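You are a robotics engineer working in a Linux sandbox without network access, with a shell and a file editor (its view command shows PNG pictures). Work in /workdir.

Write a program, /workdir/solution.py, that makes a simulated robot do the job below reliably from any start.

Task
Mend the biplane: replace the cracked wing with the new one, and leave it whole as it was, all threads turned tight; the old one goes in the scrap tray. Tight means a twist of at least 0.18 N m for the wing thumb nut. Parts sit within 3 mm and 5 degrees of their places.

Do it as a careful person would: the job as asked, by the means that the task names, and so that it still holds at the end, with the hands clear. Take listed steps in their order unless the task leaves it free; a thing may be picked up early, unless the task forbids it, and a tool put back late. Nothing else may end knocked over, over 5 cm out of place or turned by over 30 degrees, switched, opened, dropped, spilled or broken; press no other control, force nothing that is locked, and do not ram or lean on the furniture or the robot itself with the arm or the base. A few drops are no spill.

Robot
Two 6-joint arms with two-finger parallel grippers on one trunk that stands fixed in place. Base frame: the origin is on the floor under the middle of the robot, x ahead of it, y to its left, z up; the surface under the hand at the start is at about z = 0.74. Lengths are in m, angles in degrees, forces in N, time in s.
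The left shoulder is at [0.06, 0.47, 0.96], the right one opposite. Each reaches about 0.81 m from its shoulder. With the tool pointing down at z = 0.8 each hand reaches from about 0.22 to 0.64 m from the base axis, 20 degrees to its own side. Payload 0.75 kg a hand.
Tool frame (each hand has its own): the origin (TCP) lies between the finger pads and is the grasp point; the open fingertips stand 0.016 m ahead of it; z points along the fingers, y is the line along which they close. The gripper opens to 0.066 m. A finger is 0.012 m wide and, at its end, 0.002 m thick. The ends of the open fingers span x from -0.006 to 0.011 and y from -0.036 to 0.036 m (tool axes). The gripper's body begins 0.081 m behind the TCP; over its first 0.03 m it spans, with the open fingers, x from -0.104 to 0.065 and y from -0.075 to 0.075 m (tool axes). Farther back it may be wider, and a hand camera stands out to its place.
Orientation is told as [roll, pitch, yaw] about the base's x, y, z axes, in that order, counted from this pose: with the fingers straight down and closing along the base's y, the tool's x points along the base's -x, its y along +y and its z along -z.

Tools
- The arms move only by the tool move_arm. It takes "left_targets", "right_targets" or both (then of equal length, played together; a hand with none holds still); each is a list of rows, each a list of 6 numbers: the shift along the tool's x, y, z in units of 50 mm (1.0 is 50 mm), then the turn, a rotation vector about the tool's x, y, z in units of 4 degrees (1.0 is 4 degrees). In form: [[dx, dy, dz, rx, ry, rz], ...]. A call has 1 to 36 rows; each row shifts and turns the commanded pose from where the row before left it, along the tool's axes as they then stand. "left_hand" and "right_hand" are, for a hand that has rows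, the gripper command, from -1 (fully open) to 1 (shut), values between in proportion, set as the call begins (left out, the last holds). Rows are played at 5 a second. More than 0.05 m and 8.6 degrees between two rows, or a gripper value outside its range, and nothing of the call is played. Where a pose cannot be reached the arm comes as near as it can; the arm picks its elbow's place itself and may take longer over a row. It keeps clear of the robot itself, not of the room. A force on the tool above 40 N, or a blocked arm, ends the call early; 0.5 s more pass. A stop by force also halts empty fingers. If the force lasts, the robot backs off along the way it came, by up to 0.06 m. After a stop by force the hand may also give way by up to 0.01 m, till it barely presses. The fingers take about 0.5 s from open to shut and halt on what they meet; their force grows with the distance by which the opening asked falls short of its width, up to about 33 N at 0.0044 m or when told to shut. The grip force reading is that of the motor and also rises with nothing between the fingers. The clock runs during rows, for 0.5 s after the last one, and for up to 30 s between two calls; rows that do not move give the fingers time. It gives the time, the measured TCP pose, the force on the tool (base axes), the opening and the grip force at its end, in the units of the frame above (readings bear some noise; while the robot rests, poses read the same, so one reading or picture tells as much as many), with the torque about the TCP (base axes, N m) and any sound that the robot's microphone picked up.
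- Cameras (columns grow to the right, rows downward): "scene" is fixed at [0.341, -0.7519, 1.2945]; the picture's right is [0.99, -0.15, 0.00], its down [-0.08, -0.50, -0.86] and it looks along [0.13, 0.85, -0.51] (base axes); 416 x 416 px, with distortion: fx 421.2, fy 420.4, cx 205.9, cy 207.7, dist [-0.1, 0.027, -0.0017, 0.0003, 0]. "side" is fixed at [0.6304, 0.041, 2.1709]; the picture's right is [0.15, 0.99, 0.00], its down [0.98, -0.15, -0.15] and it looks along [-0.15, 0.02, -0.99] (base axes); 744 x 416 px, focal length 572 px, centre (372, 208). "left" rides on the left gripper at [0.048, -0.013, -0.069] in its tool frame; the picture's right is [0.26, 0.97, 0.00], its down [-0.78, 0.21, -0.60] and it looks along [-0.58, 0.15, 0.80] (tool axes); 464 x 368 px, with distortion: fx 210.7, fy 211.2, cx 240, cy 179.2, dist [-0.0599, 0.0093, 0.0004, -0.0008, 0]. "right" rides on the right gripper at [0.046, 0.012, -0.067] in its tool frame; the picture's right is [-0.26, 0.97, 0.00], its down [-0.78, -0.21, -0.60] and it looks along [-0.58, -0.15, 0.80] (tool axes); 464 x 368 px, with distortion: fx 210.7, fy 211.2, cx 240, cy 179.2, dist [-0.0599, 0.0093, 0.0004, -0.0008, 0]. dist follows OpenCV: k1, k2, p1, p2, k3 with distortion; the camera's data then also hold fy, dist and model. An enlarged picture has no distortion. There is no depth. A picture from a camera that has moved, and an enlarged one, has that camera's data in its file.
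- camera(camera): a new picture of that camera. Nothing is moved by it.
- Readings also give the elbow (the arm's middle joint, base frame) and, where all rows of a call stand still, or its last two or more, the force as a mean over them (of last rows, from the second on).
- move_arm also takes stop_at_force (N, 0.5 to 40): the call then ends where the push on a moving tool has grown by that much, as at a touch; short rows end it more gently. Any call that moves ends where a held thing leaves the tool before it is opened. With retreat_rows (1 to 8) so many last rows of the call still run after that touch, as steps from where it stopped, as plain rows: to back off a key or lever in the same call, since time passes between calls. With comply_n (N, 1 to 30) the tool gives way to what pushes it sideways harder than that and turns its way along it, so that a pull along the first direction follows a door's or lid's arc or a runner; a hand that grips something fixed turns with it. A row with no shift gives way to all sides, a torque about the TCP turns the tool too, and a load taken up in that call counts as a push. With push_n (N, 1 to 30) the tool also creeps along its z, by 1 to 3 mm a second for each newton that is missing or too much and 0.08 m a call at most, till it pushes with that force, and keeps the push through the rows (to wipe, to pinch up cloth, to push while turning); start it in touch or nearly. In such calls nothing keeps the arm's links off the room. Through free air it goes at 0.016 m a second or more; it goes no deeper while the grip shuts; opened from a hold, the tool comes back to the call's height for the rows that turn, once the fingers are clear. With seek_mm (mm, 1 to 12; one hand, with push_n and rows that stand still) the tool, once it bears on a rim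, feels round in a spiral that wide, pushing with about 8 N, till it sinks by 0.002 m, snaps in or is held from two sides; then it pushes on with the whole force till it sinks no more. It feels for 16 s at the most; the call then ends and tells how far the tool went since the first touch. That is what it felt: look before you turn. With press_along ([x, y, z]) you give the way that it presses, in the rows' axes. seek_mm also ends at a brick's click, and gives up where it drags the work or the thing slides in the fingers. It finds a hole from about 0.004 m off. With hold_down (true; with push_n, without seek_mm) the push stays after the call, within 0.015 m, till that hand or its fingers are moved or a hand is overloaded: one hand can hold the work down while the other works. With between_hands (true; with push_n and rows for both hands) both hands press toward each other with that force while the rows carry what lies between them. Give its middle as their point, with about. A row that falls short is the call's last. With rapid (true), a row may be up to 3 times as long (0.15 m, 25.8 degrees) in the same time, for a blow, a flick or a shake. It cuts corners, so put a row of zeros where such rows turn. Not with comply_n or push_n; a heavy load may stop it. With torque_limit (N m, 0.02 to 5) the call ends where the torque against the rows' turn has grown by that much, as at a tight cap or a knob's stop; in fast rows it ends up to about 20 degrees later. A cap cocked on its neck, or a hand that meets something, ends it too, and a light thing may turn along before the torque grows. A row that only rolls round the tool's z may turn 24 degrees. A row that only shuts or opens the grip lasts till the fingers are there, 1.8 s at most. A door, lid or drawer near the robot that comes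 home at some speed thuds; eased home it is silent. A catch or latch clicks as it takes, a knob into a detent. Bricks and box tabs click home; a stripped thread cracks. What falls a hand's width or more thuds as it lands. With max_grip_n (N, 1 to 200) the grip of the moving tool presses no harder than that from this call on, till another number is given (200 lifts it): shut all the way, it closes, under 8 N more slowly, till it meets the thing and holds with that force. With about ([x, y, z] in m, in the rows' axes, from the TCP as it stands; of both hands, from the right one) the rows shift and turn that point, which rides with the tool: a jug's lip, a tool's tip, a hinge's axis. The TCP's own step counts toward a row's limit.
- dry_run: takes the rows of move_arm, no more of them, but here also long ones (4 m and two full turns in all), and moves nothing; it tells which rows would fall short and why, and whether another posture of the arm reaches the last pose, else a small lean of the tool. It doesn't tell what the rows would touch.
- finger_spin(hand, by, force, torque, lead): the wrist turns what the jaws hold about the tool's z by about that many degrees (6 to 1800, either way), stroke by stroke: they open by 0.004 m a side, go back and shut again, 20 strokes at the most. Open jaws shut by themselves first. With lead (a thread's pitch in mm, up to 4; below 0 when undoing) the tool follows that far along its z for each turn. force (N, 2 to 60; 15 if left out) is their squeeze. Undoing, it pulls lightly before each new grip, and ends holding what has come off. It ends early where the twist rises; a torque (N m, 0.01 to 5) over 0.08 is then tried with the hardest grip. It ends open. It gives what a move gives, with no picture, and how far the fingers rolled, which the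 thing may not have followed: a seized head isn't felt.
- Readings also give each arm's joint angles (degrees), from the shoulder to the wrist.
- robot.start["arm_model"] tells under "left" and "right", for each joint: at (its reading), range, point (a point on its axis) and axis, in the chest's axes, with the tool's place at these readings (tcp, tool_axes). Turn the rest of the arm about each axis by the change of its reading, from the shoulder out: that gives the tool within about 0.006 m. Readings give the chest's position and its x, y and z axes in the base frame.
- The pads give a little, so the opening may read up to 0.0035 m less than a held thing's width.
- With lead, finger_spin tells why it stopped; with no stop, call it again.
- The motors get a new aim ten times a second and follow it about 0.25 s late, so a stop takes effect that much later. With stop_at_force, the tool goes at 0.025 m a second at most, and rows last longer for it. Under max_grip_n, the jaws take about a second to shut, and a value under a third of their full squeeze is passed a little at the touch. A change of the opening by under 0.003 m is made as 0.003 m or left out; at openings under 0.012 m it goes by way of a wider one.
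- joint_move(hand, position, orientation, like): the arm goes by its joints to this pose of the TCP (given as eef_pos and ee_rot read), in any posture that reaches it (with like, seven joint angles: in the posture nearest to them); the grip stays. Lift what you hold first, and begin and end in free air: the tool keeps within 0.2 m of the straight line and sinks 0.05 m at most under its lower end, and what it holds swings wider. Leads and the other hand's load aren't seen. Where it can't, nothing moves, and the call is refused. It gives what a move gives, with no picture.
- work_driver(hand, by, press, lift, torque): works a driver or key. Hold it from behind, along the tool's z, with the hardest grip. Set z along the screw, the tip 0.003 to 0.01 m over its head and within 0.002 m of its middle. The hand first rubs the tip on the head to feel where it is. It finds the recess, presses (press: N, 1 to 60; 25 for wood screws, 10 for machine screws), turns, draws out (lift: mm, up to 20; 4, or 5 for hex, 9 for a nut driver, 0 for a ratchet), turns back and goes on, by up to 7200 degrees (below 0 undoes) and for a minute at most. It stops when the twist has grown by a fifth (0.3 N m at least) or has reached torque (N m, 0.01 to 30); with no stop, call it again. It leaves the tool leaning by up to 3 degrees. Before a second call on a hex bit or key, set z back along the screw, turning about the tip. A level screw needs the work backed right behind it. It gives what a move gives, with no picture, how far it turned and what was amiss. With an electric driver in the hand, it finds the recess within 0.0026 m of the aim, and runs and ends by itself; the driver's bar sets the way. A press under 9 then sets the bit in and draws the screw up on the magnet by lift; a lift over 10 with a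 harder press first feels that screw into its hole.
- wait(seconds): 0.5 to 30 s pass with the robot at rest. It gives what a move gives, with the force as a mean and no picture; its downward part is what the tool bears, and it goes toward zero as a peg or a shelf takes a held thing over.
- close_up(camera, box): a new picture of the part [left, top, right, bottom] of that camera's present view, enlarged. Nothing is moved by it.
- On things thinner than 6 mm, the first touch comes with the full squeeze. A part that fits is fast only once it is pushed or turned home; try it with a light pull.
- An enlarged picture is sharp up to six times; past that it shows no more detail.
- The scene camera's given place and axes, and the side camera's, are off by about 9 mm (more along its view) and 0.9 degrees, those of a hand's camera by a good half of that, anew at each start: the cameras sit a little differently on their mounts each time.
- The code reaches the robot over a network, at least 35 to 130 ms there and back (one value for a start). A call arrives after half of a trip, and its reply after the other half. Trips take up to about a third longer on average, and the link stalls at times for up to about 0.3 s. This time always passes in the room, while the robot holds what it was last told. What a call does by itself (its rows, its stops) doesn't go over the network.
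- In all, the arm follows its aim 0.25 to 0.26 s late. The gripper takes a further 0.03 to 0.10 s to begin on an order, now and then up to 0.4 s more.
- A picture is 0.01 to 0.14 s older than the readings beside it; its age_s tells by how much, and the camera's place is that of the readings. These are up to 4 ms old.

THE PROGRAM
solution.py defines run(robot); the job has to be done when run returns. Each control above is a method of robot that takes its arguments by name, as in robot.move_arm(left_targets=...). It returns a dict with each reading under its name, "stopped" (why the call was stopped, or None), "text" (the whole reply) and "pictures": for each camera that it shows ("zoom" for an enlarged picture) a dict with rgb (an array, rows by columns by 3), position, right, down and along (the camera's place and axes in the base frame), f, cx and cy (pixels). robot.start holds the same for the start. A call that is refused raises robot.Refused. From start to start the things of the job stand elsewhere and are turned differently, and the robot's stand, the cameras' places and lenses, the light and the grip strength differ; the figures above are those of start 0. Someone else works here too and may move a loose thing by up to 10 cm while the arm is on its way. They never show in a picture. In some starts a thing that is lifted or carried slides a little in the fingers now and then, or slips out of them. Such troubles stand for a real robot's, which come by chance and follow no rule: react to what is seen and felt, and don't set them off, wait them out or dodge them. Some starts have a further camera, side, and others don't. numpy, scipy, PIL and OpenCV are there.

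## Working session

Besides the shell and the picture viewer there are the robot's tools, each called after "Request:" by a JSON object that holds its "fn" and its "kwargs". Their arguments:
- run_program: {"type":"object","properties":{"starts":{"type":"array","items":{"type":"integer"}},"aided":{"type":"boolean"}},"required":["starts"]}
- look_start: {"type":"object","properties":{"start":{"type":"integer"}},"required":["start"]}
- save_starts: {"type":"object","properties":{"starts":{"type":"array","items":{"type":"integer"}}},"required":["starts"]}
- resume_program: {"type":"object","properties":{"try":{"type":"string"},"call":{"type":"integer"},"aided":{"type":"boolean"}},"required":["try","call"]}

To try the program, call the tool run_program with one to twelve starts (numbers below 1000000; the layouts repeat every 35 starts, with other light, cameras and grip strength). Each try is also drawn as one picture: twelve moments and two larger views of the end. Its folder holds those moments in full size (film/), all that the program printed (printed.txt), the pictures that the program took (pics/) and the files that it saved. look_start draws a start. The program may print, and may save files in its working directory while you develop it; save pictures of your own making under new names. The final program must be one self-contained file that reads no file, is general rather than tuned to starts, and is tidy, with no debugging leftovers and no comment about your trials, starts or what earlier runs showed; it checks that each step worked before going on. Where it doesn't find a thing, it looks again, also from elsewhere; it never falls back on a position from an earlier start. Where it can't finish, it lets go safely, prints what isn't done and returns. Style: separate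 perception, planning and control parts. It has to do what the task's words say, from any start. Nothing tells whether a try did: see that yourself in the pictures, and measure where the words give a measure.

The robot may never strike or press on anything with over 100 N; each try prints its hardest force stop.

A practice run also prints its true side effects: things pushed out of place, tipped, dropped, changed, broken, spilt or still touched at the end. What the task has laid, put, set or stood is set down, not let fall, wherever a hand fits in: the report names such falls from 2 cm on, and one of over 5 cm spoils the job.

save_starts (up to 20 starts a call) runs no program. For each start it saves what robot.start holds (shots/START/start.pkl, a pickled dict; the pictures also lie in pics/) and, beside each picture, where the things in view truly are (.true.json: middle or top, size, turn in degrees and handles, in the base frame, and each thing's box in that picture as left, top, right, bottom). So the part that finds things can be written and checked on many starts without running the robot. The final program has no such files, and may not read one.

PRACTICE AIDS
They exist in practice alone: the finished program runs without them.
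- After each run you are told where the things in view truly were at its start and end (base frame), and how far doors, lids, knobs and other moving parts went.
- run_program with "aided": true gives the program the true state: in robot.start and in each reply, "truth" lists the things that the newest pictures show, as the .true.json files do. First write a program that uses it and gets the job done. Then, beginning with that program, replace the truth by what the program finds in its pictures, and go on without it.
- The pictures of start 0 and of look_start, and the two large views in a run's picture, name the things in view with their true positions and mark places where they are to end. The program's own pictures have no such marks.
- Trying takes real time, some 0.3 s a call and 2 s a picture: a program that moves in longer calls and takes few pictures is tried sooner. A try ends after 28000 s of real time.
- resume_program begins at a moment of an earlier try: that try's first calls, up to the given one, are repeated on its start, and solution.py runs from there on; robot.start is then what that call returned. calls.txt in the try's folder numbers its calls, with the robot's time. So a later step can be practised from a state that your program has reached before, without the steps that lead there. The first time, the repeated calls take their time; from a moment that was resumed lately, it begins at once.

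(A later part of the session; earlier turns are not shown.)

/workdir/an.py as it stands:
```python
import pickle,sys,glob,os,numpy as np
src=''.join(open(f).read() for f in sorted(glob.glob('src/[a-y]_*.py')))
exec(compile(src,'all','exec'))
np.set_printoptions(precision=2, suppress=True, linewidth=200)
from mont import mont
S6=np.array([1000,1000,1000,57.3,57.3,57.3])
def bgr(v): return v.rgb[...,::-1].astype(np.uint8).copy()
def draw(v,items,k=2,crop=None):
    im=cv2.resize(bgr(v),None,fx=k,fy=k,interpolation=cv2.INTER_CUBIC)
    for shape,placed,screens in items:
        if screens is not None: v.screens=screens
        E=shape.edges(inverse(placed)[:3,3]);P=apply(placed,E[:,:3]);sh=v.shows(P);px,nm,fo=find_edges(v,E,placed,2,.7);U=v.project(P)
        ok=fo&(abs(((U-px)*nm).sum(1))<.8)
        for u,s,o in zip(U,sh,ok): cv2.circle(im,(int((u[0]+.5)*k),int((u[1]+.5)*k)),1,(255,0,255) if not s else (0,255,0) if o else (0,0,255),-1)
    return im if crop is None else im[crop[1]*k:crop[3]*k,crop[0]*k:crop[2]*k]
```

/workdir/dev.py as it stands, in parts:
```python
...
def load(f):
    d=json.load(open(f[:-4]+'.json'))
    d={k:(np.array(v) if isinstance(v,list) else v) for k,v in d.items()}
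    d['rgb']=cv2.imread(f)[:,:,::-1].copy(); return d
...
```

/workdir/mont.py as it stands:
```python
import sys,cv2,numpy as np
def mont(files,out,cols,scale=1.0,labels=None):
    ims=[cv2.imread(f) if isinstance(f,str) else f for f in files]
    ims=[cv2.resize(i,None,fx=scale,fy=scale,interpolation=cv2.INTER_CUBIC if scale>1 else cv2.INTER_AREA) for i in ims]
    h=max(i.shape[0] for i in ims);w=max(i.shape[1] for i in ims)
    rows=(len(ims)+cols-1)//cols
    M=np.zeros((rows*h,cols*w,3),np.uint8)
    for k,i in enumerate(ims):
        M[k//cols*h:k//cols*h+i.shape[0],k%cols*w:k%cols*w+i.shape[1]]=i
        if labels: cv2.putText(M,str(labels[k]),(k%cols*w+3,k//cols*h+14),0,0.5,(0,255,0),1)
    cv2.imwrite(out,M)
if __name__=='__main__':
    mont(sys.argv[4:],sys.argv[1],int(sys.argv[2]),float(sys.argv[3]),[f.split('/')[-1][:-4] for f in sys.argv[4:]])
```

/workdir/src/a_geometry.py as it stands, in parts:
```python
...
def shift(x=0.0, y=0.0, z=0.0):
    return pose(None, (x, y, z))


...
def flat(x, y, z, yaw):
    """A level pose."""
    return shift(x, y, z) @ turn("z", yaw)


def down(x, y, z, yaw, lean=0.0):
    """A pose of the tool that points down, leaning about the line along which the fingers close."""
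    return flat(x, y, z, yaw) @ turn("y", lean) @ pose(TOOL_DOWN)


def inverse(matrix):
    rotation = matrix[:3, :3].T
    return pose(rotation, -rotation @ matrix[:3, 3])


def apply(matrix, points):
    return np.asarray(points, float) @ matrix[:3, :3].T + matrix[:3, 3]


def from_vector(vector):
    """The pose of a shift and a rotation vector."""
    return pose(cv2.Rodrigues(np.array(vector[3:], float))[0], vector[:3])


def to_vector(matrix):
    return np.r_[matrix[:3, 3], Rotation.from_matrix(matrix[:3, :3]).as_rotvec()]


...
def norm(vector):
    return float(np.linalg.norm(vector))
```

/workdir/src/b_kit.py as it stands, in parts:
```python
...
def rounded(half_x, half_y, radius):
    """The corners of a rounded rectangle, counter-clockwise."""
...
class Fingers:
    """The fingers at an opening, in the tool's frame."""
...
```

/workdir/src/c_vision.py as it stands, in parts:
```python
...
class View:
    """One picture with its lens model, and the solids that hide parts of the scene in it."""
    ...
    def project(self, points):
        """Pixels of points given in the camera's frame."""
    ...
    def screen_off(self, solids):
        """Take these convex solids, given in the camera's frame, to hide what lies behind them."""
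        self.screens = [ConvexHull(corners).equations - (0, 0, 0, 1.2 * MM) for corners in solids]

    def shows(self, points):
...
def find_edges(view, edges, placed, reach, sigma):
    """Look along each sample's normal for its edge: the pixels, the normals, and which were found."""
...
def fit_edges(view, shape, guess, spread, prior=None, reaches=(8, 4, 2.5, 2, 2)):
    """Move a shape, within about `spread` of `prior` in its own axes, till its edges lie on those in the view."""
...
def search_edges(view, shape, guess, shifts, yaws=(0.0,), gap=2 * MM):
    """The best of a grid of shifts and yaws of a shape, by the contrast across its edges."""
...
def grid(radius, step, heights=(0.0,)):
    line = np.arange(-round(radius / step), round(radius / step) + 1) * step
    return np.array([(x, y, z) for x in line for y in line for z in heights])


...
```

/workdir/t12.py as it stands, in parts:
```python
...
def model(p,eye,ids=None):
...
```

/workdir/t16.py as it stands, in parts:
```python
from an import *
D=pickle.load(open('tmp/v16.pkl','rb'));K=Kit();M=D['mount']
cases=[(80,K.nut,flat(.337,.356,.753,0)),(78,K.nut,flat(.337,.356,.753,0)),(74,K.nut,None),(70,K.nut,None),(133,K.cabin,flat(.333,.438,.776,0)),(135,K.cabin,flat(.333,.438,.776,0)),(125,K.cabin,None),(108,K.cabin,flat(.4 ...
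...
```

View /workdir/tmp/m.png

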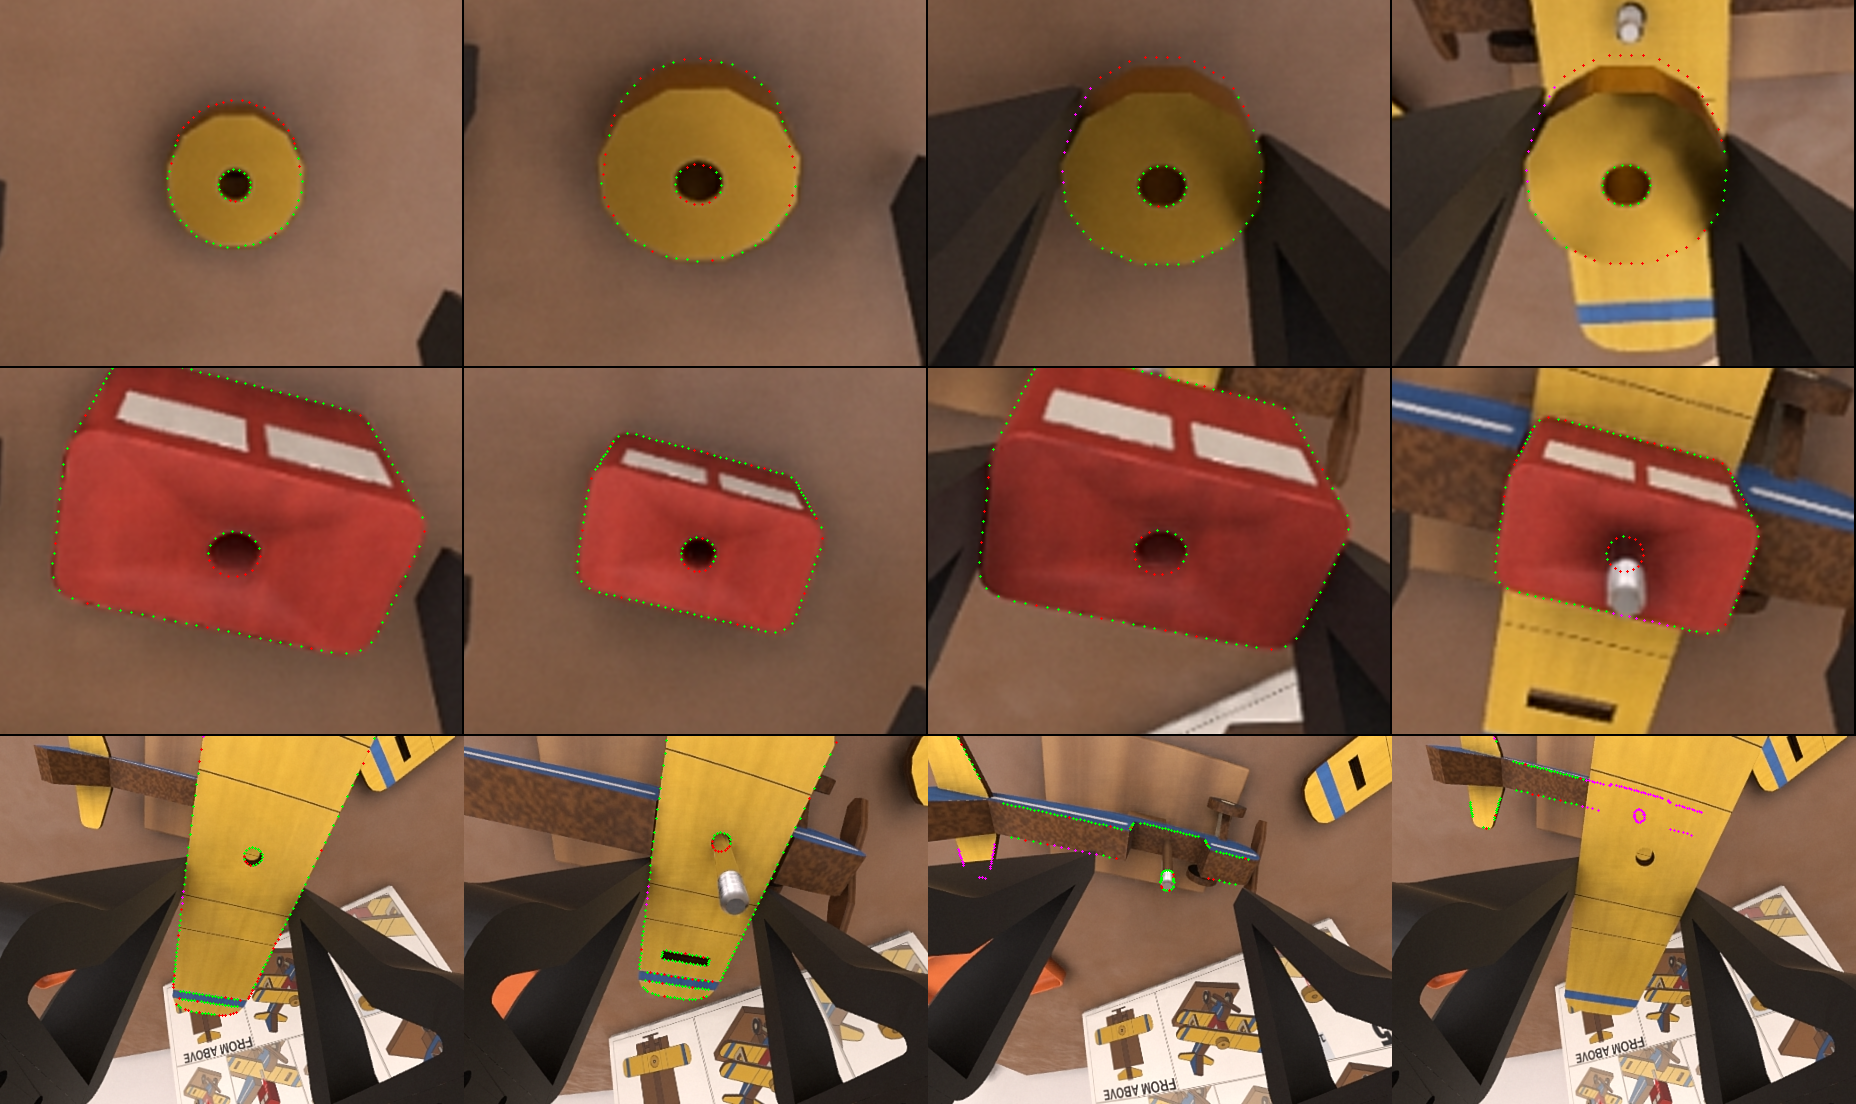

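```bash
cd /workdir && cat > t17.py <<'E'
from an import *
D=pickle.load(open('tmp/v16.pkl','rb'));K=Kit();M=D['mount']
def seg(a,b,s,c,n):
    a,b=np.array(a,float)/1000,np.array(b,float)/1000;t=(b-a)/norm(b-a);s=np.array(s,float);s-=t*(t@s)
    return [np.r_[a+(b-a)*(k+.5)/n,t,s/norm(s),c] for k in range(n)]
def cabin(p,eye):
    hx,hy,r,ft,fb,hr,hz=p;O=rounded(hx,hy,r);O0=rounded(12,22.5,4);E=arc(hr,-hz,np.arange(0,360,15),1,0,RED);T=['hole']*len(E);fac=[]
    for k in range(16):
        a,b=O0[k],O0[(k+1)%16];inw=np.array([a[1]-b[1],b[0]-a[0],0]);fac.append(inw@(eye*1000-np.r_[a,0])<0)
    for k in range(16):
        a,b=O[k],O[(k+1)%16];inw=np.array([a[1]-b[1],b[0]-a[0],0]);inw/=norm(inw);n=int(norm(O0[k]-O0[(k+1)%16])/1.5)+1
        z,f=(-36,fb) if fac[k] else (0,ft);up=np.array([0,0,1 if fac[k] else -1.]);ray=eye*1000-np.r_[a,z];t=np.r_[b-a,0];nn=np.cross(t,ray);nn/=norm(nn);nn*=-np.sign(nn@inw)
        o=f*(inw+up+nn);e=seg(np.r_[a,z]+o,np.r_[b,z]+o,inw,RED,n);E+=e;T+=['foot' if fac[k] else 'top']*n
        if fac[k]!=fac[k-1]: E+=seg((*a,-3),(*a,-33),(*-a,0),RED,10);T+=['vert']*10
    return np.array(E),np.array(T)
def nut(p,eye):
    R_,hr,hz=p;c=np.radians(np.arange(15,360,30));O=R_*np.c_[np.cos(c),np.sin(c)];E=arc(hr,-hz,np.arange(0,360,15),1,0,YELLOW);T=['hole']*len(E)
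    for k in range(12): E+=seg((*O[k],0),(*O[(k+1)%12],0),(*-O[k],0),YELLOW,4);T+=['top']*4
    return np.array(E),np.array(T)
def ba(model,p0,cases,t,yaws):
    S=[]
    class Sh:
        def edges(s,eye): return model(p0,eye)[0]
    for n,P in cases:
        d=D['V'][n];v=View(d['pic']);sol=[apply(inverse(M),s) for s in Fingers(d['w']).solids]
        g=inverse(M)@inverse(down(0,0,0,0))@shift(-t.aside,0,-t.rise) if P is None else inverse(d['cam'])@P
        if P is not None and P[2,3]>.8: sol+=[apply(inverse(d['cam'])@flat(.466,.1545,.798,142),s) for s in K.plane.shape.solids]
        v.screen_off(sol);g2=search_edges(v,Sh(),g,grid(.01,.001),yaws,gap=.0015)
        f=fit_edges(v,Sh(),g2,[.01]*3+[.003,.003,.1],reaches=(4,2.5,2,2));S.append([v,f.placed,g,P is not None]);print(n,f.matched,round(f.share,2),to_vector(inverse(g)@f.placed)*S6)
    x=np.r_[p0,np.zeros(6*len(S))];N=len(p0)
    for it in range(4):
        pl=lambda x,i:S[i][1]@from_vector(x[N+6*i:N+6*i+6]/S6);F=[]
        for i,(v,q,g,_) in enumerate(S):
            eye=inverse(q)[:3,3];E,T=model(x[:N],eye);px,nm,fo=find_edges(v,E,pl(x,i),3,.7);F.append((eye,T,px,nm,fo&v.shows(apply(q,E[:,:3]))))
        def res(x):
            o=[((S[i][0].project(apply(pl(x,i),model(x[:N],eye)[0][fo,:3]))-px[fo])*nm[fo]).sum(1) for i,(eye,T,px,nm,fo) in enumerate(F)]
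            return np.r_[np.concatenate(o),np.concatenate([(to_vector(inverse(S[i][2])@pl(x,i))*S6)[2:5]/([2,.25,.25] if S[i][3] else [5,1,1])*.5 for i in range(len(S))]),(x[:N]-p0)*.3]
        r=res(x);J=np.stack([(res(x+1e-3*e)-r)/1e-3 for e in np.eye(len(x))],1);x0=x;m=3*len(S)+N
        for k in range(5):
            rr=r+J@(x-x0);w=1/(1+(rr/.8)**2)**2;w[-m:]=1;x=x-np.linalg.solve(J.T@(J*w[:,None])+1e-3*np.eye(len(x)),J.T@(w*rr))
    print('params',x[:N]);r=res(x)[:-m];T=np.concatenate([f[1][f[4]] for f in F])
    for k in np.unique(T): print(k,(T==k).sum(),np.median(r[T==k]).round(2),np.median(abs(r[T==k])).round(2))
    print(x[N:].reshape(-1,6))
C=flat(.333,.438,.776,0);C2=flat(.468,.154,.84,142)
ba(cabin,np.array([12,22.5,4,.5,.5,3.3,0]),[(131,C),(133,C),(135,C),(125,None),(129,None),(108,C2),(109,C2),(111,C2),(112,C2)],K.cabin,np.arange(-4,5,2.))
N_=flat(.333,.356,.753,0)
ba(nut,np.array([14,3.3,0]),[(76,N_),(78,N_),(80,N_),(74,None),(133,N_)],K.nut,np.arange(-15,15,3.))
E
time python3 t17.py
```

```text
131 108 0.76 [-7.5   0.13  0.12 -0.03  0.12  0.67]
133 118 0.81 [-7.31  0.51 -0.41  0.03 -0.04  1.01]
135 111 0.76 [-7.55  0.49 -0.23  0.01 -0.01  0.95]
125 115 0.75 [-2.24 -0.01 -0.26 -0.06  0.08  0.86]
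129 105 0.71 [-2.27  0.01 -0.26 -0.06  0.07  0.78]
108 95 0.8 [ 1.49  1.54  0.03 -0.01  0.06 -0.2 ]
109 86 0.88 [ 1.66  1.43  0.31 -0.01  0.07 -0.3 ]
111 83 0.59 [ 1.69  1.73 -0.18  0.   -0.04 -0.37]
112 74 0.59 [ 1.58  1.8  -0.24  0.    0.05 -0.2 ]
params [12.14 22.69  4.17  1.75 -0.14  3.01  1.66]
foot 241 0.0 0.08
hole 106 0.02 0.18
top 510 -0.0 0.09
vert 156 0.04 0.15
[[ 0.44  0.13  0.33 -0.15  0.48  0.17]
 [ 0.21  0.08  0.39  0.01  0.02 -0.  ]
 [ 0.18  0.06  0.14  0.09 -0.05  0.01]
 [ 0.44  0.26  0.21 -0.59  0.46 -0.08]
 [ 0.43  0.21  0.25 -0.41  0.41 -0.  ]
 [-0.12 -0.07  0.36 -0.04  0.18  0.07]
 [-0.26 -0.09  0.21  0.02 -0.06 -0.  ]
 [-0.28  0.36 -0.06 -0.   -0.14  0.05]
 [-0.13  0.23  0.24 -0.02  0.07  0.  ]]
76 54 0.65 [ -3.08   0.96  -0.27  -0.01  -0.   -14.04]
78 62 0.76 [ -2.89   0.83  -0.04  -0.01   0.   -13.5 ]
80 63 0.78 [ -3.12   0.35   0.68   0.    -0.   -14.06]
74 56 0.57 [ -2.04  -0.01   0.8   -0.01   0.   -14.57]
133 50 0.81 [ -3.34   1.18   0.3   -0.    -0.   -14.32]
params [14.05  3.13 -0.07]
hole 114 -0.01 0.1
top 200 -0.01 0.08
[[ 0.02  0.19 -0.23 -0.08  0.    0.11]
 [ 0.02  0.07 -0.14 -0.02  0.   -0.57]
 [ 0.02  0.21 -0.46 -0.02  0.   -0.53]
 [ 0.1   0.02 -0.1  -0.18  0.24  0.22]
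 [ 0.11 -0.05 -0.13  0.02 -0.    0.25]]
real	0m16.949s
user	0m16.878s
sys	0m0.398s
```

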